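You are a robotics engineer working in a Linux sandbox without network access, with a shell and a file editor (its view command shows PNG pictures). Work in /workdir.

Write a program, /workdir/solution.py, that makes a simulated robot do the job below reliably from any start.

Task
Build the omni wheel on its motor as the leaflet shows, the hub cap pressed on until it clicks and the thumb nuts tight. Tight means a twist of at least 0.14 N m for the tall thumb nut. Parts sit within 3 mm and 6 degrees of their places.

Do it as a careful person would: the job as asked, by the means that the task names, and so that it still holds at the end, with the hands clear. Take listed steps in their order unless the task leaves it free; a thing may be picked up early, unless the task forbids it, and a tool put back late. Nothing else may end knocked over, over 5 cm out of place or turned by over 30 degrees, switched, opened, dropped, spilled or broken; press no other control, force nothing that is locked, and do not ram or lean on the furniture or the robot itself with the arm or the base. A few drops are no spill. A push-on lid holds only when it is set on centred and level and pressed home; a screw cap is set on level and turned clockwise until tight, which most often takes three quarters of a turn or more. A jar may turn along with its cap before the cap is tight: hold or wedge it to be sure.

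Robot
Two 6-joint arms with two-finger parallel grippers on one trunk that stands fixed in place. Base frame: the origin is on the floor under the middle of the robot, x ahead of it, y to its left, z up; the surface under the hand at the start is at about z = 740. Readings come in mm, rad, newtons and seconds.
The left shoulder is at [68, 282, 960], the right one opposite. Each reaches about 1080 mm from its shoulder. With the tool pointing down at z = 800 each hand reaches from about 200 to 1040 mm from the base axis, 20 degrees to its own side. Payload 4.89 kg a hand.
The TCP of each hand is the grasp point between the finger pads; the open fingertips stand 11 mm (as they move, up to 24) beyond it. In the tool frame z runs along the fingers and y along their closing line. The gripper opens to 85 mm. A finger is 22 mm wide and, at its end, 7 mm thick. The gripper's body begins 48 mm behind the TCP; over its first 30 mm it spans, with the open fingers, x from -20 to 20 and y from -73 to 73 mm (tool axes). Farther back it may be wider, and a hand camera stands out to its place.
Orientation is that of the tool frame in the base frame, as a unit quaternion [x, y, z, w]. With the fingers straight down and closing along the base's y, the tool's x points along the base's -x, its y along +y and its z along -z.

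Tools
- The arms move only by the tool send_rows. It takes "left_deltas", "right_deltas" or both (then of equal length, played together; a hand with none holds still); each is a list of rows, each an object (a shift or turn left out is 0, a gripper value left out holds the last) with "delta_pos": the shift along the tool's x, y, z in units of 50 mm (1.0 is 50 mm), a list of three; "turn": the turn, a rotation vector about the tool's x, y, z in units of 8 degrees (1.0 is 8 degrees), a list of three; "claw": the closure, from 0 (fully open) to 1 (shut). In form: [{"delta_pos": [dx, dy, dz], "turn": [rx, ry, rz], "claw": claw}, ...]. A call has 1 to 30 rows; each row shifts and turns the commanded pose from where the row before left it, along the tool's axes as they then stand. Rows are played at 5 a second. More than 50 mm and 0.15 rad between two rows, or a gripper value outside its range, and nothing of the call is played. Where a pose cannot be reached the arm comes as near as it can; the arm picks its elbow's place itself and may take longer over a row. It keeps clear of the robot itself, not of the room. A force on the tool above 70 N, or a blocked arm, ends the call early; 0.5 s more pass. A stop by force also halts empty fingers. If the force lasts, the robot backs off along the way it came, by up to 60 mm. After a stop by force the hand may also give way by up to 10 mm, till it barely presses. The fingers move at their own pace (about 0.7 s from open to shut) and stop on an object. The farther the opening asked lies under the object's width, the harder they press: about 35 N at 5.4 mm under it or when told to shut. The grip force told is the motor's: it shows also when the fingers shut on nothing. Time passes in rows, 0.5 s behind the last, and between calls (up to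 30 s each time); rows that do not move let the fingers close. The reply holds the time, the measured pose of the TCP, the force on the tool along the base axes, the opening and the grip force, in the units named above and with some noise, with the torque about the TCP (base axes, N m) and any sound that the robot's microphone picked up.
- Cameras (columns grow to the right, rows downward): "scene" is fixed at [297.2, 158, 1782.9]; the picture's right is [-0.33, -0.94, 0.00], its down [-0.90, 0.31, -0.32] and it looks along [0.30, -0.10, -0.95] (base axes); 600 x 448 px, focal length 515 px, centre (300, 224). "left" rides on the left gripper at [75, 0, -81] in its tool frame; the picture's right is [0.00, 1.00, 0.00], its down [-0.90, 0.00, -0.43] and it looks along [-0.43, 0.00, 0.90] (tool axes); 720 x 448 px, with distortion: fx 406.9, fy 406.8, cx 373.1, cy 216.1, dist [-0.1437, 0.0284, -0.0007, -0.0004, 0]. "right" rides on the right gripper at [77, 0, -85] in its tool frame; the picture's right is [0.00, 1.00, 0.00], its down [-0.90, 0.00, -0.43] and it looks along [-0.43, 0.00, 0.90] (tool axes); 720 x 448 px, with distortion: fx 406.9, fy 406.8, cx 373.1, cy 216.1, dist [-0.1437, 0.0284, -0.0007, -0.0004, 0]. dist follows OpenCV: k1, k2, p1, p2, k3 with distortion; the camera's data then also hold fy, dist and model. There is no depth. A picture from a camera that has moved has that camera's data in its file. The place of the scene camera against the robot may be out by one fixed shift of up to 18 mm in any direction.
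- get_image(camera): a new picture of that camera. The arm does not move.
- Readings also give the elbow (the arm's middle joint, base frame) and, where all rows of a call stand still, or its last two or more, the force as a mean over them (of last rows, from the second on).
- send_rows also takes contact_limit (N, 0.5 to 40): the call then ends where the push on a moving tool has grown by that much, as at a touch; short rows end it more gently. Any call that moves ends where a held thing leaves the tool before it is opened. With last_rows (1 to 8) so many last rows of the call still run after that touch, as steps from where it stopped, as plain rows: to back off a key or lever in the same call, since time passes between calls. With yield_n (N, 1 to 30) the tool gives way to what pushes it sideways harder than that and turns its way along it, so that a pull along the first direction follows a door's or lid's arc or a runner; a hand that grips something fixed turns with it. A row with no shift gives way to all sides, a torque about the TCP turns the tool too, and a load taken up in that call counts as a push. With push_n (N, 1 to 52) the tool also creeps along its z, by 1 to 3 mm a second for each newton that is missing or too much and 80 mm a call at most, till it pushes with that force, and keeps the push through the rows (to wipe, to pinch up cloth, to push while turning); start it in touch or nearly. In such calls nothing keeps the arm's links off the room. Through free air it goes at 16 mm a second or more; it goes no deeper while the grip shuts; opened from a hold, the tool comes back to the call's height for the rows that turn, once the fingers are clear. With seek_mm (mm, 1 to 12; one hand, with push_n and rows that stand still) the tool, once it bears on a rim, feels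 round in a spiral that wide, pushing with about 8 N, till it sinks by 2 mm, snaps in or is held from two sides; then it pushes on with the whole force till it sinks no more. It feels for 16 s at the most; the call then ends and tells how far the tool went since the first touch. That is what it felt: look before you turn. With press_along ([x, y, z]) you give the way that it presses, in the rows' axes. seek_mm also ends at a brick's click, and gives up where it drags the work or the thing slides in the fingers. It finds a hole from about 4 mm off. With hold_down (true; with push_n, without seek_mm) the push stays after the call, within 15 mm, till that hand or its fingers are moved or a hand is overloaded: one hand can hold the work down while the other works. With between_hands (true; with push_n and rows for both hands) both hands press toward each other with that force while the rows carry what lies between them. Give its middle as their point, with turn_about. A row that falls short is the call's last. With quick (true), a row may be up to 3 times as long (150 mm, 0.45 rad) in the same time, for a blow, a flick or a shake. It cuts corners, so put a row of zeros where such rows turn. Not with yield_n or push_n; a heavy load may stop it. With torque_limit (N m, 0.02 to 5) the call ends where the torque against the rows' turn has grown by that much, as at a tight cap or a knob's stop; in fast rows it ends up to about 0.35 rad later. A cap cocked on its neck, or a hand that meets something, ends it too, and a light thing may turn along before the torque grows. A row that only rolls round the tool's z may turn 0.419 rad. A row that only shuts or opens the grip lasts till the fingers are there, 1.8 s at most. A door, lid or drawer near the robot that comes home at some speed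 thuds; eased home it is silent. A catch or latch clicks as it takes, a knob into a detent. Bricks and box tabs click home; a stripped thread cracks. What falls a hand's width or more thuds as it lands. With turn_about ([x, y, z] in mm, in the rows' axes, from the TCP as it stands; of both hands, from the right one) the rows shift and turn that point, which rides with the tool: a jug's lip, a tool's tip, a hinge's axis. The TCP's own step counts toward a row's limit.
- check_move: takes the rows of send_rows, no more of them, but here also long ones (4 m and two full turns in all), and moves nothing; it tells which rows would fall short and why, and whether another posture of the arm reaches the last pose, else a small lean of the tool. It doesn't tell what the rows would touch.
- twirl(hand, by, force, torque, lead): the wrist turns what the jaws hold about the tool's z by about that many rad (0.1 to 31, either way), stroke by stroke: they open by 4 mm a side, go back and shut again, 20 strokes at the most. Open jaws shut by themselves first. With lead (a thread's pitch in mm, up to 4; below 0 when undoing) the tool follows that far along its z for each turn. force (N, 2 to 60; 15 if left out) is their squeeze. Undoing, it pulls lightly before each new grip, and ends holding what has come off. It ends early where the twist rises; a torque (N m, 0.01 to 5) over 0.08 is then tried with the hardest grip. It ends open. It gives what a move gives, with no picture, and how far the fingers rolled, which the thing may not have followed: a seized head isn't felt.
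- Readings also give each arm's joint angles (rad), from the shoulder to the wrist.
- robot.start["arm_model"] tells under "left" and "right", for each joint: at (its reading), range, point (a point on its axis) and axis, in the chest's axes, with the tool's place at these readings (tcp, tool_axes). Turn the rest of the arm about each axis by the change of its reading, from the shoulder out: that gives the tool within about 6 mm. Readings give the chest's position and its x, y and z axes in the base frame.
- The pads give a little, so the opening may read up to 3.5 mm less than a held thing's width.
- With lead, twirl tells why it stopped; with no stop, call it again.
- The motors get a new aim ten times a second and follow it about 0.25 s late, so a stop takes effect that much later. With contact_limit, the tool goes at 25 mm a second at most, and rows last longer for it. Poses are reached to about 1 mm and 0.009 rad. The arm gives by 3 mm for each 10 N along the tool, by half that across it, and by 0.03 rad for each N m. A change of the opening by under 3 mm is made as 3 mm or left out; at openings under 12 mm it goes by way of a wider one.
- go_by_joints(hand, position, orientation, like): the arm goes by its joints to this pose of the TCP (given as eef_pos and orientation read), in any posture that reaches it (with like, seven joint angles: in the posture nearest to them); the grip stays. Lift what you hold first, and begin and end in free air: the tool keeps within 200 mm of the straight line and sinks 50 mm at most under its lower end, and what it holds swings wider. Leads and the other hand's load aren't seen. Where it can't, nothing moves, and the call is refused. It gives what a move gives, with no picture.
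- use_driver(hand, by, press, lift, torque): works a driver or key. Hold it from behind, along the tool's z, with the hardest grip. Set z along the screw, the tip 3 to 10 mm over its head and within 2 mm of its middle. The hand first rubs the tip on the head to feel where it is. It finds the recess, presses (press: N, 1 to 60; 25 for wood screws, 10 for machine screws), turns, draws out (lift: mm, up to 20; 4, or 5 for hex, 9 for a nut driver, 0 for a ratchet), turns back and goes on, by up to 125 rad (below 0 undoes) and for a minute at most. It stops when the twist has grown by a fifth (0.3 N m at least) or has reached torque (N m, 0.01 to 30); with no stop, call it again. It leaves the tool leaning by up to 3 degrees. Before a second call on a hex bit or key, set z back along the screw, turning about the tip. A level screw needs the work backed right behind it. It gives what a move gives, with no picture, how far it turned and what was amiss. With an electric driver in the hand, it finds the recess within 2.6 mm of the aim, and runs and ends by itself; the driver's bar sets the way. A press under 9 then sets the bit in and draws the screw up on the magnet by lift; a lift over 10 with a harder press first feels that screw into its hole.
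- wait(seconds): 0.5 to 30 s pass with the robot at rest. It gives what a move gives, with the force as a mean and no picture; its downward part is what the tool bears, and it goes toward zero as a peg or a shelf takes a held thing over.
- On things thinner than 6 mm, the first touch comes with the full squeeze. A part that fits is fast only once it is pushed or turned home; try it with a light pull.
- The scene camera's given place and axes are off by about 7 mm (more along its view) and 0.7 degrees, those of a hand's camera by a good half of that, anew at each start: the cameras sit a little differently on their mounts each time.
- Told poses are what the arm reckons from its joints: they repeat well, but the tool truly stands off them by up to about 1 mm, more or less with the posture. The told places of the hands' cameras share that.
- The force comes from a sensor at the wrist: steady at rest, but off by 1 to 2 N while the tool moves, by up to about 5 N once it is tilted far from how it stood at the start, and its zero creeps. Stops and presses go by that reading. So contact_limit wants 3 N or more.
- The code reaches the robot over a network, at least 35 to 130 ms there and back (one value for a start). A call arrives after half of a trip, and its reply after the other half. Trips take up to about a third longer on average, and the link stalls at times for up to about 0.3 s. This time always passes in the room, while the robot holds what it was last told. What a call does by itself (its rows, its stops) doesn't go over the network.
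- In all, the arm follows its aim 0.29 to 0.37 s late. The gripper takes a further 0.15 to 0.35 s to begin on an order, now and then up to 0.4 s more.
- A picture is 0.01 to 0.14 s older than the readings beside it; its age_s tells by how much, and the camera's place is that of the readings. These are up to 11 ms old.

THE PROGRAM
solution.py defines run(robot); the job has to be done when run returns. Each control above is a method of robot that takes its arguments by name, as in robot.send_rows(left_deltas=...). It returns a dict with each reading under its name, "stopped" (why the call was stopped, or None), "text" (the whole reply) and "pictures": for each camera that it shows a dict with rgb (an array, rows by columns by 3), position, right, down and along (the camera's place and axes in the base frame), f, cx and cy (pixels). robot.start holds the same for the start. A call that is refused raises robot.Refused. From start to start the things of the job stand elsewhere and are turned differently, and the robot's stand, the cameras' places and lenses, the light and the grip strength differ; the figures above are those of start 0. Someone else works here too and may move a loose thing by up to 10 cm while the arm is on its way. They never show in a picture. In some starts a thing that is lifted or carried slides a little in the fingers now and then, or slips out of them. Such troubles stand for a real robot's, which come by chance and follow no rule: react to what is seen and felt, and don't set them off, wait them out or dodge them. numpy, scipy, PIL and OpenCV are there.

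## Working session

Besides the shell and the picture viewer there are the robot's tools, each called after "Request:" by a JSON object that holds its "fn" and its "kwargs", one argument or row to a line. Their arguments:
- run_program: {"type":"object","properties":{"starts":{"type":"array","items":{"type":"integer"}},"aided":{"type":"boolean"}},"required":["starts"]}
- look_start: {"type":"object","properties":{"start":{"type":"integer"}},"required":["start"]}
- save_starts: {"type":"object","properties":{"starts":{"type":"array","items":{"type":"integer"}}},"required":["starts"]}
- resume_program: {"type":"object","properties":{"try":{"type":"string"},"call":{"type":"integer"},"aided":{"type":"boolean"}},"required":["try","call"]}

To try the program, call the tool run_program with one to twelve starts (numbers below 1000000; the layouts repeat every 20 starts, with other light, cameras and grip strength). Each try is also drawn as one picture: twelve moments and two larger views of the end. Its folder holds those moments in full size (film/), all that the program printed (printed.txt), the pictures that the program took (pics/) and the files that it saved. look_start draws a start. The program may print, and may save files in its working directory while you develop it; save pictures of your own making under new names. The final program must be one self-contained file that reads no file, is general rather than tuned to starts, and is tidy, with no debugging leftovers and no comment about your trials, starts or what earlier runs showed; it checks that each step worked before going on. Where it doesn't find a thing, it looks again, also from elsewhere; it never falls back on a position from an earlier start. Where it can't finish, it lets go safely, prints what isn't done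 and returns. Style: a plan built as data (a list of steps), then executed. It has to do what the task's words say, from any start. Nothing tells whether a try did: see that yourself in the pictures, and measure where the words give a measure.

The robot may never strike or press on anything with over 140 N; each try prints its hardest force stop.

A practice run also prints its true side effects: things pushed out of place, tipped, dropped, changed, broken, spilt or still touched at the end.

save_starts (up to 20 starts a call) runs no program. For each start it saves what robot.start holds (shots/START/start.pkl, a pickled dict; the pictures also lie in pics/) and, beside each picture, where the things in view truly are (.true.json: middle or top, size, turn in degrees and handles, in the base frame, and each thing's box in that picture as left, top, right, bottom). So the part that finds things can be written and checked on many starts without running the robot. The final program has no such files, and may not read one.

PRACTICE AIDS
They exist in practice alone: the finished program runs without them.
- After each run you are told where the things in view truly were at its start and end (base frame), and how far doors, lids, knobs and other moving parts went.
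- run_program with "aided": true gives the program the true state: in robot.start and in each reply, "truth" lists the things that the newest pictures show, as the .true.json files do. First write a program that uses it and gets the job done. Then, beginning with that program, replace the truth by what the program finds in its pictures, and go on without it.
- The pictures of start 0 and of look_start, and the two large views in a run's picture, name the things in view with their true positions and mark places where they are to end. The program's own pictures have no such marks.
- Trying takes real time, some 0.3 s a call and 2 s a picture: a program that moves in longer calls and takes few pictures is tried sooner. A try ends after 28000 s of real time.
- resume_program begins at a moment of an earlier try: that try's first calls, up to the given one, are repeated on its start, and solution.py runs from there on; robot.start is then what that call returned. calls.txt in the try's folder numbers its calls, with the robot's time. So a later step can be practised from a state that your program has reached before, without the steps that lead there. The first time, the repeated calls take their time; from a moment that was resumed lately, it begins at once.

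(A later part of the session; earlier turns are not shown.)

```bash
cd /workdir && ls && wc -l src/*.py && cat mk.sh && ls runs | tail -20
```

```text
base.py
bundle.py
debug.py
dev.py
ed.py
ex1.py
ex2.py
ex3.py
ex4.py
lib.py
main_d.py
main_drop.py
main_s.py
main_t.py
main_x.py
mk.sh
mkres.py
offl.py
pics
runs
seatset.py
shots
solution.py
src
src_old1
src_old2
src_old3
start0
t1.py
t2.py
t3.py
t4.py
t5.py
t6.py
t7.py
tmp
  107 src/10_geometry.py
  102 src/20_shapes.py
   47 src/25_parts.py
  197 src/30_vision.py
  114 src/40_finders.py
  123 src/45_kinds.py
  189 src/50_arm.py
  142 src/60_cell.py
   89 src/65_calibrate.py
  249 src/70_fetch.py
  213 src/80_steps.py
   66 src/90_plan.py
 1638 total
cd /workdir; cat src/*.py debug.py ${1:-main_t.py} > solution.py; python3 -c "import ast;ast.parse(open('solution.py').read())"; date
014_start40
014_start42
014_start44
014_start45
014_start54
014_start58
015_start49
015_start50
015_start51
015_start53
015_start55
015_start56
015_start57
015_start59
016_start41
016_start43
016_start46
016_start47
016_start48
016_start52
```

```bash
cd /workdir && cat src/10_geometry.py src/20_shapes.py src/25_parts.py src/30_vision.py
```

```text
"""Builds the omni wheel on its motor.

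Parts are found by fitting their known edges to the pictures of the hands' cameras. Each is carried
low to its seat, looked at in the fingers, lowered by touch and looked at again. PLAN, at the end,
lists the steps. Lengths are in mm and angles in degrees; a frame is a 4 x 4 matrix.
"""

import collections
import copy
import functools
import itertools
import re

import cv2
import numpy as np
from scipy import ndimage, optimize
from scipy.spatial.transform import Rotation

# ---------------------------------------------------------------- frames

X, Y, Z = np.eye(3)


def shift(x=0.0, y=0.0, z=0.0):
    frame = np.eye(4)
    frame[:3, 3] = x, y, z
    return frame


def turn(axis, degrees):
    frame = np.eye(4)
    frame[:3, :3] = Rotation.from_rotvec(np.radians(degrees) * axis).as_matrix()
    return frame


def inverse(frame):
    return np.linalg.inv(frame)


def carry(frame, points):
    return np.asarray(points, float) @ frame[:3, :3].T + frame[:3, 3]


def nudge(frame, step):
    """The frame moved by step[:3] and turned about its own origin by step[3:], in base axes."""
    moved = frame.copy()
    moved[:3, :3] = Rotation.from_rotvec(step[3:]).as_matrix() @ frame[:3, :3]
    moved[:3, 3] += step[:3]
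    return moved


def gap(frame, goal):
    """The step that nudges the frame onto the goal."""
    spin = Rotation.from_matrix(goal[:3, :3] @ frame[:3, :3].T).as_rotvec()
    return np.r_[goal[:3, 3] - frame[:3, 3], spin]


def heading(vector):
    return np.degrees(np.arctan2(vector[1], vector[0]))


def wrap(degrees, period=360.0):
    return (degrees + period / 2) % period - period / 2


def lean(frame):
    """Degrees between the frame's z and straight up."""
    return angle_between(frame[:3, 2], Z)


def standing(frame):
    """Whether the frame's z is more upright, or upside down, than level."""
    return abs(frame[2, 2]) > 0.7


def raised(frame, rise):
    return shift(z=rise) @ frame


def upright(x, y, z, yaw=0.0):
    return shift(x, y, z) @ turn(Z, yaw)


def lying(x, y, z, yaw):
    """A frame whose z is level and points along yaw, and whose x points down."""
    return upright(x, y, z, yaw) @ turn(Y, 90)


def polar(radius, degrees, z=0.0):
    angle = np.radians(degrees)
    return np.stack(np.broadcast_arrays(radius * np.cos(angle), radius * np.sin(angle), z), -1)


def unit(vectors):
    return vectors / np.maximum(np.linalg.norm(vectors, axis=-1, keepdims=True), 1e-9)


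def angle_between(a, b):
    return np.degrees(np.arccos(np.clip(unit(a) @ unit(b), -1, 1)))


def apart(a, b):
    """Level distance between two frames or points."""
    a, b = (np.asarray(v)[:2, 3] if np.ndim(v) == 2 else np.asarray(v)[:2] for v in (a, b))
    return float(np.hypot(*(a - b)))


# ---------------------------------------------------------------- shapes of the parts (mm)

class Lathe:
    """A body of revolution about z: a profile of (z, radius), with visible rims at some corners."""

    def __init__(self, profile, rims, at=(0, 0, 0), sides=True, spacing=2.0):
        self.z, self.r = np.array(profile, float).T
        self.rims, self.at, self.sides, self.spacing = rims, np.array(at, float), sides, spacing

    def edges(self, eye):
        found = [ring(self.r[i], self.at + self.z[i] * Z, self.spacing) for i in self.rims]
        eye = eye - self.at
        for z0, z1, r0, r1 in zip(self.z, self.z[1:], self.r, self.r[1:]):
            if not self.sides or z1 - z0 < 1.5 * self.spacing:
                continue
            slope = (r1 - r0) / (z1 - z0)
            z = np.arange(z0 + self.spacing / 2, z1 - self.spacing / 4, self.spacing)
            cosine = (r0 + slope * (eye[2] - z0)) / max(np.hypot(*eye[:2]), 1e-6)
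            if abs(cosine) < 0.98:
                for side in (-1, 1):
                    angle = heading(eye) + side * np.degrees(np.arccos(cosine))
                    points = self.at + polar(r0 + slope * (z - z0), angle, z)
                    found.append((points, np.tile(unit(polar(slope, angle, 1.0)), (len(z), 1))))
        return found

    def holds(self, points):
        x, y, z = np.moveaxis(points - self.at, -1, 0)
        within = (z > self.z[0] + 0.1) & (z < self.z[-1] - 0.1)
        return within & (np.hypot(x, y) < np.interp(z, self.z, self.r) - 0.2)


class Lines:
    """Edges that are the same from everywhere and hide nothing."""

    def __init__(self, *pieces):
        self.pieces = list(pieces)

    def edges(self, eye):
        return self.pieces

    def holds(self, points):
        return np.zeros(points.shape[:-1], bool)


class Slab:
    """The body of a disc between its six pockets; it only hides things."""

    def __init__(self, face, first_pocket):
        self.face, self.first_pocket = face, first_pocket

    def edges(self, eye):
        return []

    def holds(self, points):
        x, y, z = np.moveaxis(points, -1, 0)
        radius, angle = np.hypot(x, y), np.radians(wrap(heading((x, y)) - self.first_pocket, 60))
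        in_pocket = (radius * np.cos(angle) > POCKET_FLOOR) & (radius * np.abs(np.sin(angle)) < POCKET_HALF)
        return (z > 0.1) & (z < self.face - 0.1) & (radius < RIM) & ~in_pocket


class Screen:
    """Another part, at its frame, that only hides things."""

    def __init__(self, shape, frame):
        self.members, self.back = shape.members, inverse(frame)

    def holds(self, points):
        points = carry(self.back, points)
        return np.any([member.holds(points) for member in self.members], axis=0)


class Shape:
    def __init__(self, *members, screens=()):
        self.members, self.screens = members, tuple(screens)

    def behind(self, screens):
        return Shape(*self.members, screens=self.screens + tuple(screens))

    def edges(self, eye):
        """Points and directions of the edges that can be seen from the eye, in the shape's frame."""
        pieces = [piece for member in self.members for piece in member.edges(eye)]
        points, tangents = (np.concatenate(column) for column in zip(*pieces))
        sight = points[:, None] + unit(eye - points)[:, None] * np.arange(0.7, 90, 1.5)[:, None]
        hidden = np.zeros(len(points), bool)
        for body in self.members + self.screens:
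            hidden |= body.holds(sight).any(axis=1)
        return points[~hidden], tangents[~hidden]


def ring(radius, centre, spacing=2.0, start=0.0, end=360.0):
    count = max(3, int(np.radians(end - start) * radius / spacing))
    angles = start + (np.arange(count) + 0.5) * (end - start) / count
    return np.asarray(centre, float) + polar(radius, angles), polar(1.0, angles + 90)


def line(a, b, frame=np.eye(4), spacing=2.0):
    a, b = carry(frame, [a, b])
    count = max(1, int(np.linalg.norm(b - a) / spacing) - 1)
    share = (np.arange(count) + 1.0) / (count + 1)
    return a + share[:, None] * (b - a), np.tile(unit(b - a), (count, 1))


TABLE = 740.0
PLATE_TOP, FLANGE_TOP, STUD_TOP, SHAFT_TOP = 9.0, 45.5, 109.8, 119.8
STUD_RING, STUD_ANGLES = 35.0, (0, 120, 240)
RIM, POCKET_FLOOR, POCKET_HALF = 73.4, 47.55, 19.95
ROLLER_RING, NOTCH_HALF, NOTCH_END, NOTCH_SINK = 62.0, 3.3, 26.6, 3.5
HOLE_RADIUS, BORE_RADIUS, BOSS_RADIUS, BOSS_HEIGHT = 3.28, 6.23, 18.0, 9.05
ROLLER_RADIUS, ROLLER_HALF, AXLE_RADIUS, RACK_HEIGHT = 12.95, 18.8, 2.7, 17.8
CAP_RADIUS, CAP_HALF, CAP_DEPTH = 11.9, 6.6, 7.5
NUT_HALF, HEAD_RADIUS, HEAD_HALF, FOOT_RADIUS, NUT_LEAD_IN = 16.1, 10.5, 5.6, 9.55, 2.3


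def disc_shape(face, first_pocket, notched):
    """A disc's top outline, holes and boss; its x axis points at a stud hole."""
    pieces = [ring(HOLE_RADIUS, polar(STUD_RING, angle, face), 1.0) for angle in STUD_ANGLES]
    pieces.append(ring(BORE_RADIUS, (face + BOSS_HEIGHT) * Z, 1.2))
    mouth = np.degrees(np.arcsin(POCKET_HALF / RIM))
    wall = [(POCKET_FLOOR, POCKET_HALF), (np.sqrt(RIM ** 2 - POCKET_HALF ** 2), POCKET_HALF)]
    if notched:
        near, far = ROLLER_RING - NOTCH_HALF, ROLLER_RING + NOTCH_HALF
        wall[1:1] = [(near, POCKET_HALF), (near, NOTCH_END), (far, NOTCH_END), (far, POCKET_HALF)]
    for angle in first_pocket + 60 * np.arange(6):
        pocket = upright(0, 0, face, angle)
        pieces.append(ring(RIM, face * Z, 2.5, angle + mouth + 1, angle + 59 - mouth))
        pieces.append(line((POCKET_FLOOR, -POCKET_HALF, 0), (POCKET_FLOOR, POCKET_HALF, 0), pocket, 2.5))
        pieces += [line((a[0], side * a[1], 0), (b[0], side * b[1], 0), pocket)
                   for a, b in zip(wall, wall[1:]) for side in (-1, 1)]
    boss = Lathe([(face, BOSS_RADIUS), (face + BOSS_HEIGHT, BOSS_RADIUS)], [], sides=False)
    return Shape(Slab(face, first_pocket), boss, Lines(*pieces))


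SHAFT = Lathe([(FLANGE_TOP, 5.95), (SHAFT_TOP - 1.5, 5.95), (SHAFT_TOP, 5.0)], [2])
STUDS = Shape(*[Lathe([(FLANGE_TOP, 2.85), (STUD_TOP, 2.85)], [1], polar(STUD_RING, angle))
                for angle in STUD_ANGLES], screens=[SHAFT])
MOTOR = Shape(Lines(*[line((62, -58, PLATE_TOP), (62, 58, PLATE_TOP), turn(Z, 90 * side), 3) for side in range(4)]),
              Lines(*[ring(3.8, polar(50 * np.sqrt(2), 45 + 90 * side, 15.5), 1.2) for side in range(4)]),
              Lathe([(10, 44), (38, 44), (38.01, 41.7), (FLANGE_TOP, 41.7)], [3], sides=False), SHAFT)

ROLLER_SHAPE = Shape(Lathe([(ROLLER_HALF * t, ROLLER_RADIUS - 2.5 * t * t) for t in np.linspace(-1, 1, 9)],
                           [0, 8], spacing=1.2))
CAP_SHAPE = Shape(Lathe([(-CAP_HALF, CAP_RADIUS), (CAP_HALF - 2, CAP_RADIUS), (CAP_HALF, 10.0)], [0, 2], spacing=1.2),
                  Lines(ring(6.1, -CAP_HALF * Z, 0.8)))
NUT_SHAPE = Shape(Lathe([(-NUT_HALF, FOOT_RADIUS), (2.6 - NUT_HALF, FOOT_RADIUS), (2.61 - NUT_HALF, 6.35),
                         (NUT_HALF - 2 * HEAD_HALF - 0.01, 6.35), (NUT_HALF - 2 * HEAD_HALF, HEAD_RADIUS),
                         (NUT_HALF - 0.85, HEAD_RADIUS), (NUT_HALF, 9.9)], [0, 1, 4, 5, 6], spacing=1.2),
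                  Lines(ring(3.05, NUT_HALF * Z, 1.2), ring(3.05, -NUT_HALF * Z, 1.2)))


# ---------------------------------------------------------------- pictures and fitting

WIDE = (12, 10, 8, 6, 4, 3, 2, 2, 2)
LEVEL, FREE = (3, 3, 0.1, 0.3, 0.3, 8), (9, 9, 9, 12, 12, 12)


class Picture:
    """A picture with its camera's frame; a hand's picture also knows where its fingers are."""

    def __init__(self, data, tool=None, width=None, mount=np.eye(4)):
        self.rgb = np.asarray(data["rgb"], np.float32)
        self.soft = cv2.GaussianBlur(self.rgb, (0, 0), 0.7)
        self.focal = np.array([data["f"], data.get("fy", data["f"])], float)
        self.centre = np.array([data["cx"], data["cy"]], float)
        self.dist = np.array(data.get("dist", np.zeros(5)), float)
        self.told = camera_frame(data)
        self.frame = self.told @ mount
        self.tool, self.width = tool, width

    @property
    def eye(self):
        return self.frame[:3, 3]

    def grain(self):
        """The doubled direction of each sharp edge, as a complex number of size one at the most."""
        across, down = (cv2.Sobel(self.soft, cv2.CV_32F, *order, scale=1 / 8) for order in ((1, 0), (0, 1)))
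        doubled = ((across + 1j * down) ** 2).mean(-1)
        size = np.sqrt(np.abs(doubled)) + 1e-3
        sharp = np.maximum(size - 0.8 * cv2.GaussianBlur(size, (0, 0), 2.0), 0)
        return ndimage.gaussian_filter(doubled / size ** 2 * sharp / (sharp + 1.0), 0.6)

    def tinted(self, tint):
        """The picture with nothing left but one colour, which tint gives as weights of red, green and blue."""
        if tint is None:
            return self
        picture, table = copy.copy(self), self.table_colour()
        picture.soft = np.maximum(self.soft @ np.float32(tint * table.mean() / table), 0)[..., None].repeat(3, -1)
        return picture

    def project(self, points):
        local = (np.asarray(points, float) - self.eye) @ self.frame[:3, :3]
        depth = np.maximum(local[..., 2], 1.0)
        x, y = (np.clip(local[..., i] / depth, -1.6, 1.6) for i in (0, 1))
        k1, k2, p1, p2, k3 = self.dist
        r2 = x * x + y * y
        scale = 1 + r2 * (k1 + r2 * (k2 + r2 * k3))
        u = x * scale + 2 * p1 * x * y + p2 * (r2 + 2 * x * x)
        v = y * scale + 2 * p2 * x * y + p1 * (r2 + 2 * y * y)
        return np.stack([u, v], -1) * self.focal + self.centre

    def sample(self, pixels, image=None):
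        pixels = np.asarray(pixels, np.float32)
        image = self.soft if image is None else image
        return cv2.remap(image, pixels[..., 0], pixels[..., 1], cv2.INTER_CUBIC,
                         borderMode=cv2.BORDER_REPLICATE)

    def table_colour(self):
        """The middling colour of the picture's light, nearly grey parts."""
        pixels = self.soft[::6, ::6].reshape(-1, 3)
        pixels = pixels[np.ptp(pixels, axis=1) <= 0.25 * pixels.max(axis=1)]
        if len(pixels) < 100:
            return np.full(3, 150.0)
        brightness = pixels.mean(axis=1)
        return np.median(pixels[brightness > 0.6 * np.percentile(brightness, 85)], axis=0)

    def shows(self, points, margin=4):
        """Which points lie in the picture and are not behind a finger."""
        pixels = self.project(points)
        inside = ((pixels > margin) & (pixels < np.array(self.rgb.shape[1::-1]) - 1 - margin)).all(-1)
        if self.tool is None:
            return inside
        into_tool = inverse(self.tool)
        eye = carry(into_tool, self.eye)
        way = carry(into_tool, points) - eye
        way = np.where(np.abs(way) < 1e-6, 1e-6, way)
        for low, high in finger_boxes(self.width):
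            a, b = (low - eye) / way, (high - eye) / way
            enter, leave = np.minimum(a, b).max(-1), np.maximum(a, b).min(-1)
            inside &= ~((enter < leave) & (enter < 1) & (leave > 0))
        return inside


def camera_frame(data):
    frame = np.eye(4)
    axes = np.array([data["right"], data["down"], data["along"]], float).T
    frame[:3, :3] = Rotation.from_matrix(axes).as_matrix()
    frame[:3, 3] = data["position"]
    return frame


def fingertip(width):
    """How far the fingertips stand beyond the TCP at this opening."""
    return np.sqrt(57.5 ** 2 - (width / 2 - 5.5) ** 2) - 33.0


def finger_boxes(width):
    tip, half = fingertip(width), width / 2
    boxes = [((-12.5, half - 1.2, tip - 40), (12.5, half + 9, tip + 1.2)),
             ((-15.0, half + 5, tip - 45), (15.0, half + 22, tip - 10)),
             ((-21.0, min(half, 12), -90), (21.0, 76, tip - 40))]
    mirrored = [((a[0], -b[1], a[2]), (b[0], -a[1], b[2])) for a, b in boxes]
    return [(np.array(a), np.array(b)) for a, b in boxes + mirrored]


def seen_edges(picture, shape, frame):
    """The shape's edge points in view, their pixels, the pixels' change per mm, and the edges' directions."""
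    points, tangents = shape.edges(carry(inverse(frame), picture.eye))
    points, tangents = carry(frame, points), tangents @ frame[:3, :3].T
    seen = picture.shows(points)
    points, tangents = points[seen], tangents[seen]
    pixels = picture.project(points)
    slopes = np.stack([picture.project(points + 0.1 * axis) - pixels for axis in (X, Y, Z)], -1) / 0.1
    return points, pixels, slopes, unit(np.einsum("nij,nj->ni", slopes, tangents))


def slide(picture, shape, frame, reach, axes=(X, Y)):
    """Slides the shape by up to reach mm along two axes to where its edges match best; gives the merit too."""
    _, pixels, slopes, along = seen_edges(picture, shape, frame)
    if len(pixels) < 30:
        return 0.0, frame
    plane = np.transpose(axes)
    scale = slopes.mean(0) @ plane
    span = int(min(reach * np.abs(scale).max(), 60)) + 1
    grain = np.pad(picture.grain, span)
    wanted = -(along[:, 0] - 1j * along[:, 1]) ** 2
    merit = sum((grain[v:v + 2 * span + 1, u:u + 2 * span + 1] * way).real
                for (u, v), way in zip(np.round(pixels).astype(int), wanted)) / len(pixels)
    down, across = np.unravel_index(merit.argmax(), merit.shape)
    step = np.linalg.lstsq(scale, [across - span, down - span], rcond=0.1)[0]
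    return merit.max(), shift(*plane @ step) @ frame


def measure_edges(picture, shape, frame, reach):
    """Looks across each visible edge of the shape for the nearest strong step in the picture.

    Gives the edge points, the change of their offset per mm of shift, the offsets of the steps
    (pixels) and the strength of each step.
    """
    points, pixels, slopes, along = seen_edges(picture, shape, frame)
    if not len(points):
        return points, points, np.zeros(0), np.zeros(0)
    across = along[:, ::-1] * [-1, 1]
    offsets = np.arange(-reach - 1, reach + 1.01, 0.5)
    track = pixels[:, None] + offsets[:, None] * across[:, None]
    profile = sum(picture.sample(track + side * along[:, None]) for side in (-1.2, 0, 1.2)) / 3
    step = np.linalg.norm(profile[:, 2:] - profile[:, :-2], axis=-1) / np.sqrt(3)
    offsets = offsets[1:-1]
    peak = (step[:, 1:-1] >= step[:, :-2]) & (step[:, 1:-1] > step[:, 2:])
    merit = np.sqrt(step[:, 1:-1]) * peak * np.exp(-0.5 * (offsets[1:-1] / reach) ** 2)
    best, rows = merit.argmax(axis=1) + 1, np.arange(len(points))
    before, top, after = (step[rows, best + i] for i in (-1, 0, 1))
    fine = 0.25 * (after - before) / np.maximum(2 * top - before - after, 1e-6)
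    strength = np.where(peak.any(axis=1), top, 0.0)
    return points, np.einsum("ni,nij->nj", across, slopes), offsets[best] + np.clip(fine, -0.5, 0.5), strength


def edge_weights(offset, strength, reach):
    return np.clip((strength - 1.5) / 5, 0, 1) / (1 + (offset / max(0.45, reach / 4)) ** 2) ** 2


def agreement(pictures, shape, frame, near=1.0):
    """The share of the shape's visible edges that the pictures bear out to within near pixels."""
    marks = [measure_edges(picture, shape, frame, 1.5 + near)[2:] for picture in pictures]
    offset, strength = (np.concatenate(column) for column in zip(*marks))
    return np.sum((np.abs(offset) < near) & (strength > 2.5)) / max(len(offset), 40)


def fit(pictures, shape, frame, slack, reaches=(8, 6, 4, 3, 2, 2, 2), axes=np.eye(3)):
    """The shape's frame that best explains the pictures' edges.

    slack tells how far it may stray from the given frame: along the axes and then about them.
    """
    start = frame
    springs = np.kron(np.eye(2), axes) / (np.asarray(slack, float) * np.repeat([1, np.radians(1)], 3))
    stiffness = springs @ springs.T
    for reach in reaches:
        rows, offsets, strengths = [], [], []
        for picture in pictures:
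            points, slope, offset, strength = measure_edges(picture, shape, frame, reach)
            rows.append(np.c_[slope, np.cross(points - frame[:3, 3], slope)])
            offsets.append(offset)
            strengths.append(strength)
        rows, offset, strength = (np.concatenate(column) for column in (rows, offsets, strengths))
        step = np.zeros(6)
        for loose in (2, 1, 1):
            weighted = rows.T * edge_weights(offset - rows @ step, strength, reach * loose)
            step = np.linalg.solve(weighted @ rows + stiffness, weighted @ offset + stiffness @ gap(frame, start))
        frame = nudge(frame, step)
    return frame


def off_sight(picture, frame, other):
    """How far one frame lies beside the line of sight to the other."""
    return np.linalg.norm(np.cross(frame[:3, 3] - other[:3, 3], unit(other[:3, 3] - picture.eye)))
```

```bash
cd /workdir && cat src/40_finders.py src/45_kinds.py src/50_arm.py
```

```text
# ---------------------------------------------------------------- rough finding

WORK_AREA = (230, 960, -560, 680)
HUES = {"orange": (17, 14, 0.55), "yellow": (47, 11, 0.5), "green": (140, 35, 0.3), "blue": (220, 16, 0.38)}


class Overhead:
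    """What a picture shows of a level plane, at 1 mm a cell, with the table's colour taken out."""

    def __init__(self, picture, window, z):
        self.corner = np.array([window[0], window[2]], float)
        x, y = np.meshgrid(np.arange(*window[:2]), np.arange(*window[2:]), indexing="ij")
        points = np.stack([x, y, np.full(x.shape, z)], -1)
        shown = picture.shows(points[::3, ::3], margin=1)
        self.valid = shown.repeat(3, 0).repeat(3, 1)[:x.shape[0], :x.shape[1]]
        self.rgb = np.maximum(picture.sample(picture.project(points)), 1) / picture.table_colour()
        self.grey = self.rgb.mean(-1)

    def coloured(self, colour):
        hue, saturation, value = np.moveaxis(cv2.cvtColor(self.rgb.astype(np.float32), cv2.COLOR_RGB2HSV), -1, 0)
        if colour == "white":
            return self.valid & (saturation < 0.25) & (value > 0.7)
        middle, spread, least = HUES[colour]
        return self.valid & (np.abs(wrap(hue - middle)) < spread) & (saturation > least) & (value > 0.15)

    def place(self, cell):
        return self.corner + cell


def window_about(point, reach):
    x, y = np.round(point[:2])
    return x - reach, x + reach, y - reach, y + reach


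def ring_mean(image, inner, outer):
    distance = np.hypot(*np.mgrid[-outer:outer + 1, -outer:outer + 1])
    kernel = ((distance >= inner) & (distance <= outer)).astype(np.float32)
    return cv2.filter2D(image.astype(np.float32), -1, kernel / kernel.sum(), borderType=cv2.BORDER_REPLICATE)


def peaks(score, least, spacing, count):
    cells = np.argwhere((score == ndimage.maximum_filter(score, 2 * spacing + 1)) & (score > least))
    chosen = []
    for cell in sorted(cells, key=lambda cell: -score[tuple(cell)]):
        if len(chosen) < count and all(np.hypot(*(cell - other)) > spacing for other in chosen):
            chosen.append(cell)
    return chosen


def spot_motor(picture, window):
    """A bright round flange in a dark surround."""
    view = Overhead(picture, window, TABLE + FLANGE_TOP)
    bright, dark = view.valid & (view.grey > 0.6), view.valid & (view.grey < 0.55)
    score = ring_mean(bright, 8, 39) ** 2 * ring_mean(dark, 44, 52)
    return [upright(*view.place(cell), TABLE) for cell in peaks(score, 0.25, 50, 3)]


def spot_disc(colour, thickness, picture, window, floor):
    """A dark bore and three dark holes in a face of that colour."""
    face = Overhead(picture, window, floor + thickness)
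    boss = Overhead(picture, window, floor + thickness + BOSS_HEIGHT)
    bores = ring_mean(np.log(boss.grey), 8, 13) - ring_mean(np.log(boss.grey), 0, 4)
    bores *= boss.valid & (ring_mean(face.coloured(colour), 16, 44) > 0.55)
    holes = (ring_mean(np.log(face.grey), 5, 8) - ring_mean(np.log(face.grey), 0, 2)) * face.valid
    holes = ndimage.maximum_filter(np.clip(holes, 0, 0.6), 3)
    yaws, found = np.arange(-60, 60), []
    for cell in peaks(bores, 0.25, 10, 12):
        at = cell + polar(STUD_RING, yaws[:, None] + STUD_ANGLES)[..., :2]
        darkness = np.sqrt(ndimage.map_coordinates(holes, np.moveaxis(at, -1, 0), order=1)).sum(1)
        yaw = yaws[ndimage.gaussian_filter1d(darkness, 2, mode="wrap").argmax()]
        found.append((darkness.max() * min(bores[tuple(cell)], 1.0), upright(*face.place(cell), floor, yaw)))
    return [frame for _, frame in sorted(found, key=lambda entry: -entry[0])[:2]]


def spot_tilted_disc(colour, thickness, picture, window):
    """Frames, at any height and tilt, that put a disc's three holes and its bore on dark dots."""
    view, height = Overhead(picture, window, TABLE + 55), picture.eye[2] - TABLE - 55
    tone, circle = ring_mean(np.log(view.grey), 0, 2), np.abs(np.hypot(*np.mgrid[-9:10, -9:10]) - 8.5) < 0.6
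    darkness = (ndimage.minimum_filter(tone, footprint=circle) - tone) * view.valid
    cells = peaks(darkness * (ring_mean(view.coloured(colour), 7, 12) > 0.6), 0.08, 6, 16)
    rays = (view.place(np.reshape(cells, (-1, 2))) - picture.eye[:2]) * (1, -1) / height
    holes, found = polar(STUD_RING, STUD_ANGLES, thickness), []
    for trio in itertools.combinations(rays, 3):
        trio = np.array(sorted(trio, key=lambda ray: -heading(ray - np.mean(trio, axis=0))))
        for spin, origin in zip(*cv2.solveP3P(holes, trio, np.eye(3), None, cv2.SOLVEPNP_P3P)[1:]):
            seen = nudge(np.eye(4), np.nan_to_num(np.r_[origin, spin].ravel()))
            bore, frame = carry(seen, (thickness + BOSS_HEIGHT) * Z), shift(*picture.eye) @ turn(X, 180) @ seen
            if (standing(frame) and -20 < frame[2, 3] - TABLE < SHAFT_TOP + 20
                    and np.linalg.norm(rays * bore[2] - bore[:2], axis=1).min() < 5):
                found.append(frame)
    return found


def spot_patches(colour, radius, picture, window, floor):
    """Patches of that colour that are as large as a thing of that radius."""
    view = Overhead(picture, window, floor + radius)
    score = cv2.GaussianBlur(view.coloured(colour).astype(np.float32), (0, 0), 0.65 * radius)
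    return [upright(*view.place(cell), floor) for cell in peaks(score, 0.5, int(1.4 * radius), 20)]


def spot_metal(picture, window, floor):
    """Small colourless patches with much detail in a plain surround."""
    view = Overhead(picture, window, floor + HEAD_RADIUS)
    tone = np.log(view.grey)
    detail = np.abs(cv2.GaussianBlur(tone, (0, 0), 1.0) - cv2.GaussianBlur(tone, (0, 0), 3.0))
    dark = cv2.morphologyEx((view.grey < 0.5).astype(np.uint8), cv2.MORPH_OPEN, np.ones((11, 11), np.uint8))
    gaudy = ndimage.binary_opening(np.ptp(view.rgb, axis=-1) > 0.3 * view.rgb.max(-1), iterations=2)
    plain = ~ndimage.binary_dilation(dark | gaudy | ~view.valid, iterations=7)
    detail = np.minimum(detail, 0.08) * plain
    score = ring_mean(detail, 0, 15) - 1.5 * ring_mean(detail, 24, 34)
    cells = peaks(score * (ring_mean(plain, 0, 10) > 0.7), 0.012, 22, 10)
    return [upright(*view.place(cell), floor) for cell in cells]


# ---------------------------------------------------------------- the kinds of part and their seats

# The fingers hold width, come down at opening, and reach beyond a point at z = at on the part's axis.
# They shut on a round stretch of 2 * half in length or, with ends, on the two ends of the part.
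Grip = collections.namedtuple("Grip", "width opening at half beyond ends")


class Kind:
    """A kind of loose part, with its axis along z.

    size is its radius and its lowest and highest z. rests are the ways in which it can rest on a
    floor, the usual one first. twins turn it so that it looks the same. It is seated with its first grip.
    tint picks out its colour.
    """

    def __init__(self, name, shape, spot, size, rests, twins, grips, tint=None):
        self.name, self.shape, self.spot, self.size, self.tint = name, shape, spot, size, tint
        self.rests, self.twins, self.grips = rests, twins, grips
        self.round = len(twins) > len(STUD_ANGLES)
        radius, low, high = size
        self.hull = np.concatenate([polar(radius, np.arange(0, 360, 20), z) for z in (low, high)])

    def posts(self, frame):
        """Upright cylinders (x, y, radius, top) that cover the part."""
        radius, low, high = self.size
        if standing(frame):
            return [(*frame[:2, 3], radius, carry(frame, self.hull)[:, 2].max())]
        along = max(high - radius, 0) * np.array([-Z, 0 * Z, Z])
        return [(x, y, radius, z + radius) for x, y, z in carry(frame, along)]

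    def rests_on_table(self, frame):
        return any(abs(frame[2, 3] - TABLE - rest[2, 3]) < 1 and abs(lean(frame) - lean(rest)) < 3
                   for rest in self.rests)

    def candidates(self, picture, window, floors):
        """The best frame for each spot that looks like such a part; with several floors it may be tilted."""
        attitudes = [turn(Z, yaw) @ rest for rest in self.rests
                     for yaw in ([0] if standing(rest) else range(0, 180 if self is ROLLER else 360, 12))]
        found = []
        for spot in [spot for floor in floors for spot in self.spot(picture, window, floor)]:
            guesses = [slide(picture, self.shape, spot @ attitude, 12) for attitude in attitudes]
            guesses = [guess for _, guess in sorted(guesses, key=lambda entry: -entry[0])[:4]]
            frames = [fit([picture], self.shape, guess, LEVEL, (3, 2, 2, 2)) for guess in guesses]
            if len(floors) > 1:
                frames += [fit([picture], self.shape, guess, FREE, WIDE) for guess in guesses]
            found.append(max(frames, key=lambda frame: slide(picture, self.shape, frame, 0)[0]))
        return found


class Disc(Kind):
    def __init__(self, colour, face, level, first_pocket, notched):
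        super().__init__(colour + " disc", disc_shape(face, first_pocket, notched),
                         functools.partial(spot_disc, colour, face), (RIM, 0, face + BOSS_HEIGHT),
                         [np.eye(4)], [turn(Z, angle) for angle in STUD_ANGLES],
                         [Grip(2 * BOSS_RADIUS, 50, face + BOSS_HEIGHT / 2, BOSS_HEIGHT / 2, 3.5, False)])
        self.colour, self.face = colour, face
        self.seat = Seat(self, shift(z=level), None, SHAFT_TOP - level, (-1.5, 1.5), 11, (5, 5, 5, 3, 3, 3))
        self.pockets = [Seat(ROLLER, turn(Z, first_pocket + 60 * n) @ lying(ROLLER_RING, 0, face - NOTCH_SINK, 90),
                             self, 14, (-2.5, 2.5), 2, (0.6, 0.6, 1, 2, 2, 2)) for n in range(6 if notched else 0)]

    def posts(self, frame):
        x, y, z = frame[:3, 3]
        return [(x, y, RIM, z + self.face), (x, y, BOSS_RADIUS, z + self.face + BOSS_HEIGHT)]

    def candidates(self, picture, window, floors):
        found = super().candidates(picture, window, (TABLE,))
        if not any(agreement([picture], self.shape, frame) > 0.8 for frame in found):
            guesses = spot_tilted_disc(self.colour, self.face, picture, window)
            guesses.sort(key=lambda guess: -agreement([picture], self.shape, guess, 3))
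            found += [fit([picture], self.shape, guess, FREE, WIDE) for guess in guesses[:4]]
        return sorted(found, key=lambda frame: -agreement([picture], self.shape, frame))[:1]


class Seat:
    """Where a part belongs: a frame on the disc that bears it, or on the motor.

    The part meets its seat entry mm above that frame, counts as seated within the heights of play,
    and may be put there by a hand that leans by up to lean degrees. slack is that of the fit to a picture.
    """

    def __init__(self, kind, frame, disc, entry, play, lean, slack=(0.2, 0.2, 5, 2, 2, 2)):
        self.kind, self.frame, self.disc = kind, frame, disc
        self.entry, self.play, self.lean, self.slack = entry, play, lean, slack


SPINS = [turn(Z, angle) for angle in range(0, 360, 15)]
FLIP = turn(X, 180)

ROLLER = Kind("roller", ROLLER_SHAPE, functools.partial(spot_patches, "orange", ROLLER_RADIUS),
              (ROLLER_RADIUS, -ROLLER_HALF, ROLLER_HALF),
              [lying(0, 0, RACK_HEIGHT, 0), lying(0, 0, ROLLER_RADIUS, 0)],
              SPINS + [FLIP @ spin for spin in SPINS],
              [Grip(2 * ROLLER_HALF, 45.5, 0, ROLLER_HALF, -AXLE_RADIUS - 0.4, True),
               Grip(2 * ROLLER_RADIUS, 38, 0, ROLLER_HALF, 5, False)], X - Z)
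CAP = Kind("hub cap", CAP_SHAPE, functools.partial(spot_patches, "yellow", CAP_RADIUS - 1),
           (CAP_RADIUS, -CAP_HALF, CAP_HALF),
           [shift(z=CAP_HALF), lying(0, 0, CAP_RADIUS, 0), shift(z=CAP_HALF) @ FLIP], SPINS,
           [Grip(2 * CAP_RADIUS, 38, 0, CAP_HALF, 4.1, False)])
NUT = Kind("thumb nut", NUT_SHAPE, spot_metal, (HEAD_RADIUS, -NUT_HALF, NUT_HALF),
           [lying(0, 0, 10.0, 0) @ turn(Y, -2.5), shift(z=NUT_HALF), shift(z=NUT_HALF) @ FLIP], SPINS,
           [Grip(2 * HEAD_RADIUS, 34, NUT_HALF - HEAD_HALF, HEAD_HALF, 6, False),
            Grip(2 * NUT_HALF, 42, 0, NUT_HALF, 5, True)])

GREEN = Disc("green", 17.1, 45.9, 30, True)
WHITE = Disc("white", 27.2, 63.3, 0, True)
BLUE = Disc("blue", 11.8, 90.5, 0, False)
DISCS = (GREEN, WHITE, BLUE)

CAP_SEAT = Seat(CAP, shift(z=SHAFT_TOP - CAP_DEPTH + CAP_HALF), None, CAP_DEPTH, (-1.5, 4), 66)
NUT_SEATS = [Seat(NUT, shift(*polar(STUD_RING, angle, STUD_TOP - NUT_LEAD_IN + NUT_HALF)), None,
                  NUT_LEAD_IN, (-8, 1.3), 66) for angle in STUD_ANGLES]


def recognise(picture, kind, window, floors=(TABLE,), least=0.6):
    """The frames of the parts of that kind that the picture shows in the window, the surest first."""
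    found, tinted = kind.candidates(picture, window, floors), picture.tinted(kind.tint)
    shares, chosen = [agreement([tinted], kind.shape, frame) for frame in found], []
    for index in np.argsort(shares)[::-1]:
        if shares[index] > least and all(off_sight(picture, found[index], other) > 8 for other in chosen):
            chosen.append(found[index])
    return chosen


# ---------------------------------------------------------------- the arms

DOWN = turn(Y, 180)
LENS_SLANT = 25.5
LENS = shift(76, 0, -83) @ turn(Z, 90) @ turn(X, -LENS_SLANT)
OPEN, PAD_HALF = 85.0, 11.5
PARK = np.array([400, 560, TABLE + 280])
TOOL_LENGTH, WRIST_LINK, WRIST_OFFSET, WRIST_RADIUS, FULL_STRETCH = 242.0, 100.0, 133.0, 60.0, 815.0

# What a hand holds: the part's frame in the tool's frame is held, and it was taken at the tool frame origin.
Load = collections.namedtuple("Load", "kind grip held origin")
# spare is the room left to the arm's nearest limit, and yaw is counted on past half a turn as the wrist rolls.
Posture = collections.namedtuple("Posture", "spare stretch roll yaw wrist_joints")


class Trouble(Exception):
    """A try at a step went wrong; the step is begun anew from what can be seen."""


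def pointing_down(point, yaw, pitch=0.0):
    """A tool frame with its camera behind the heading yaw, and the fingers swung ahead by pitch."""
    return upright(*point, yaw) @ turn(Y, -pitch) @ DOWN


def tool_lean(frame):
    return lean(frame @ DOWN)


def row_between(start, goal):
    local = gap(np.eye(4), inverse(start) @ goal)
    return {"delta_pos": (local[:3] / 50).tolist(), "turn": (np.degrees(local[3:]) / 8).tolist()}


@functools.lru_cache(maxsize=None)
def hand_points(width):
    """Points all over the hand at this opening, in the tool's frame."""
    tip, half = fingertip(width), width / 2
    boxes = [((-PAD_HALF, half, tip - 38), (PAD_HALF, half + 8, tip), 4),
             ((-12, half + 5, tip - 42), (12, half + 13, tip - 6), 5),
             ((-19, 0, tip - 68), (19, half + 33, tip - 42.5), 10),
             ((-21, 0, -103), (21, 62 + half / 3.5, tip - 68), 14),
             ((-38, 0, -250), (38, 38, -100), 20),
             ((-57, 0, -122), (-30, 20, -82), 14),
             ((60, 0, -118), (99, 25, -82), 14)]
    grids = [itertools.product(*[np.linspace(a, b, int((b - a) / step) + 2) for a, b in zip(low, high)])
             for low, high, step in boxes]
    points = np.array(list(itertools.chain(*grids)))
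    return np.concatenate([points, points * (1, -1, 1)])


class Arm:
    """One arm. aim is its commanded tool frame; mount and motor are what its camera has learnt."""

    def __init__(self, robot, readings, sounds, name):
        self.robot, self.readings, self.sounds, self.name = robot, readings, sounds, name
        self.base = np.add(readings["chest position"], readings["arm_model"][name]["point"][0])
        self.side = np.sign(self.base[1])
        self.other_arm = np.linspace(self.base[:2] * (1, -1), PARK[:2] * (1, -self.side), 4)
        self.bias, self.mount, self.motor = np.zeros(3), np.eye(4), None
        self.aim, self.load, self.parked = self.frame, None, False
        self.trying, self.spurned = [], []  # the tool frame at which it is to grasp or let go, and those that failed

    @property
    def frame(self):
        frame = shift(*(self.readings[self.name + "_eef_pos"] + self.bias))
        frame[:3, :3] = Rotation.from_quat(self.readings[self.name + "_orientation"]).as_matrix()
        return frame

    @property
    def width(self):
        return self.readings[self.name + "_width"]

    def azimuth(self, point):
        return heading(np.subtract(point[:2], self.base[:2]))

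    def posture(self, frame):
        wrist = frame[:3, 3] - TOOL_LENGTH * frame[:3, 2]
        distance = max(apart(wrist, self.base), WRIST_OFFSET)
        plane = self.azimuth(wrist) + self.side * np.degrees(np.arcsin(WRIST_OFFSET / distance))
        ahead, sideways = polar(1.0, plane), polar(1.0, plane + 90)
        link = unit(np.cross(frame[:3, 2], sideways))
        bend = 90 - abs(angle_between(frame[:3, 2], sideways) - 90)
        inner = wrist - WRIST_LINK * link
        stretch = np.hypot((inner - self.base) @ ahead, inner[2] - self.base[2])
        roll = heading(-link @ frame[:3, :2])
        yaw = plane + roll + wrap(heading(frame[:3, 1]) - 90 - plane - roll)
        joints = np.array([wrist, inner, inner + self.side * WRIST_OFFSET * sideways])
        to_other = np.linalg.norm(np.r_[joints[:, :2], [frame[:2, 3]]][:, None] - self.other_arm, axis=-1)
        spare = min(FULL_STRETCH - stretch, stretch - 200, distance - 180, (to_other - (290, 250, 210, 210)).min(),
                    2 * (160 - abs(roll)), 3 * (bend - 22))
        return Posture(spare, stretch, roll, yaw, joints)

    def body(self, frame, width):
        """Points all over the hand and the wrist at this tool frame."""
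        shell = WRIST_RADIUS * np.array([X, -X, Y, -Y, -Z])
        wrist = (self.posture(frame).wrist_joints[:, None] + shell).reshape(-1, 3)
        return np.concatenate([carry(frame, hand_points(round(width))), wrist])

    def within_reach(self, frame):
        """The frame, drawn in as far as the arm's length demands."""
        for _ in range(25):
            if self.posture(frame).stretch > FULL_STRETCH - 3:
                frame = shift(*polar(-5.0, self.azimuth(frame[:3, 3]))) @ frame
        return frame

    def way(self, start, goal, pace):
        """Tool frames from start to goal, one row apart."""
        yaws = self.posture(start).yaw, self.posture(goal).yaw
        first, last = turn(Z, -yaws[0]) @ start, turn(Z, -yaws[1]) @ goal
        tipping, stride = gap(first, last), goal[:3, 3] - start[:3, 3]
        swing = abs(yaws[1] - yaws[0]) + np.degrees(np.linalg.norm(tipping[3:]))
        count = max(1, int(np.ceil(max(np.linalg.norm(stride) / pace, swing / 7.5) - 0.02)))
        frames = []
        for share in np.linspace(0, 1, count + 1):
            frames.append(turn(Z, np.interp(share, (0, 1), yaws)) @ nudge(first, share * tipping))
            frames[-1][:3, 3] = start[:3, 3] + share * stride
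        return frames

    def call(self, control, **arguments):
        """Works one of the robot's controls; gives why it was stopped, if it was."""
        reply = getattr(self.robot, control)(**arguments)
        self.readings.update(reply)
        self.sounds += re.findall(r"heard: (.*)", reply["text"])
        if reply["stopped"]:
            self.aim = self.frame
        if self.load and abs(self.width - self.load.grip.width) > 4.5:
            self.trying = []
            raise Trouble(f"the {self.load.kind.name} slipped")
        return reply["stopped"]

    def send(self, rows, **options):
        for first in range(0, len(rows), 30):
            stopped = self.call("send_rows", **{self.name + "_deltas": rows[first:first + 30]}, **options)
            if stopped:
                return stopped
        return None

    def follow(self, goals, pace, rest=0, **options):
        rows = []
        for goal in goals:
            way = self.way(self.aim, goal, pace)
            rows += [row_between(a, b) for a, b in zip(way, way[1:])]
            self.aim = goal
        self.parked = False
        return self.send(rows + [{}] * rest, **options)

    def move(self, *goals, pace=48.0):
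        """Goes through these tool frames in free air."""
        start = self.aim
        stopped = self.follow(goals, pace, rest=1)
        miss = gap(goals[-1], self.frame)
        if stopped or np.linalg.norm(miss[:3]) > 6:
            self.aim = self.frame
            raise Trouble(stopped or f"the {self.name} arm fell short")
        if np.linalg.norm(gap(start, self.aim)[:3]) > 40:
            self.aim = nudge(self.aim, 0.5 * miss)

    def feel(self, goal, limit, pace):
        """Goes slowly to the goal; true if something pushed back with limit newtons first."""
        stopped = self.follow([goal], pace, contact_limit=limit)
        if stopped and "as much as was asked" not in stopped:
            raise Trouble(stopped)
        return bool(stopped)

    def feel_down(self, depth, limit, pace):
        return self.feel(raised(self.aim, -depth), limit, pace)

    def settle(self, goal, tolerance):
        """Goes to a nearby goal and nudges the tool until it reads within tolerance of it."""
        for gain in (1.0, 0.8, 0.8, 0.8, 0.8, 0.8, 0.8):
            miss = gap(self.frame, goal)
            if np.abs(miss[:3] @ goal[:3, :3]).max() <= tolerance and np.linalg.norm(miss[3:]) < 0.008:
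                return
            self.move(nudge(self.aim, gain * miss), pace=8)

    def grip(self, width):
        self.send([{"claw": float(np.clip(1 - width / OPEN, 0, 1))}])

    def release(self):
        """Opens a little and draws the fingers up clear of what they held."""
        self.load, self.trying = None, []
        self.grip(self.width + 7.5)
        self.move(raised(self.aim, 14), pace=7)

    def look(self):
        data = self.robot.get_image(camera=self.name)["pictures"][self.name]
        return Picture(data, self.frame, self.width, self.mount)
```

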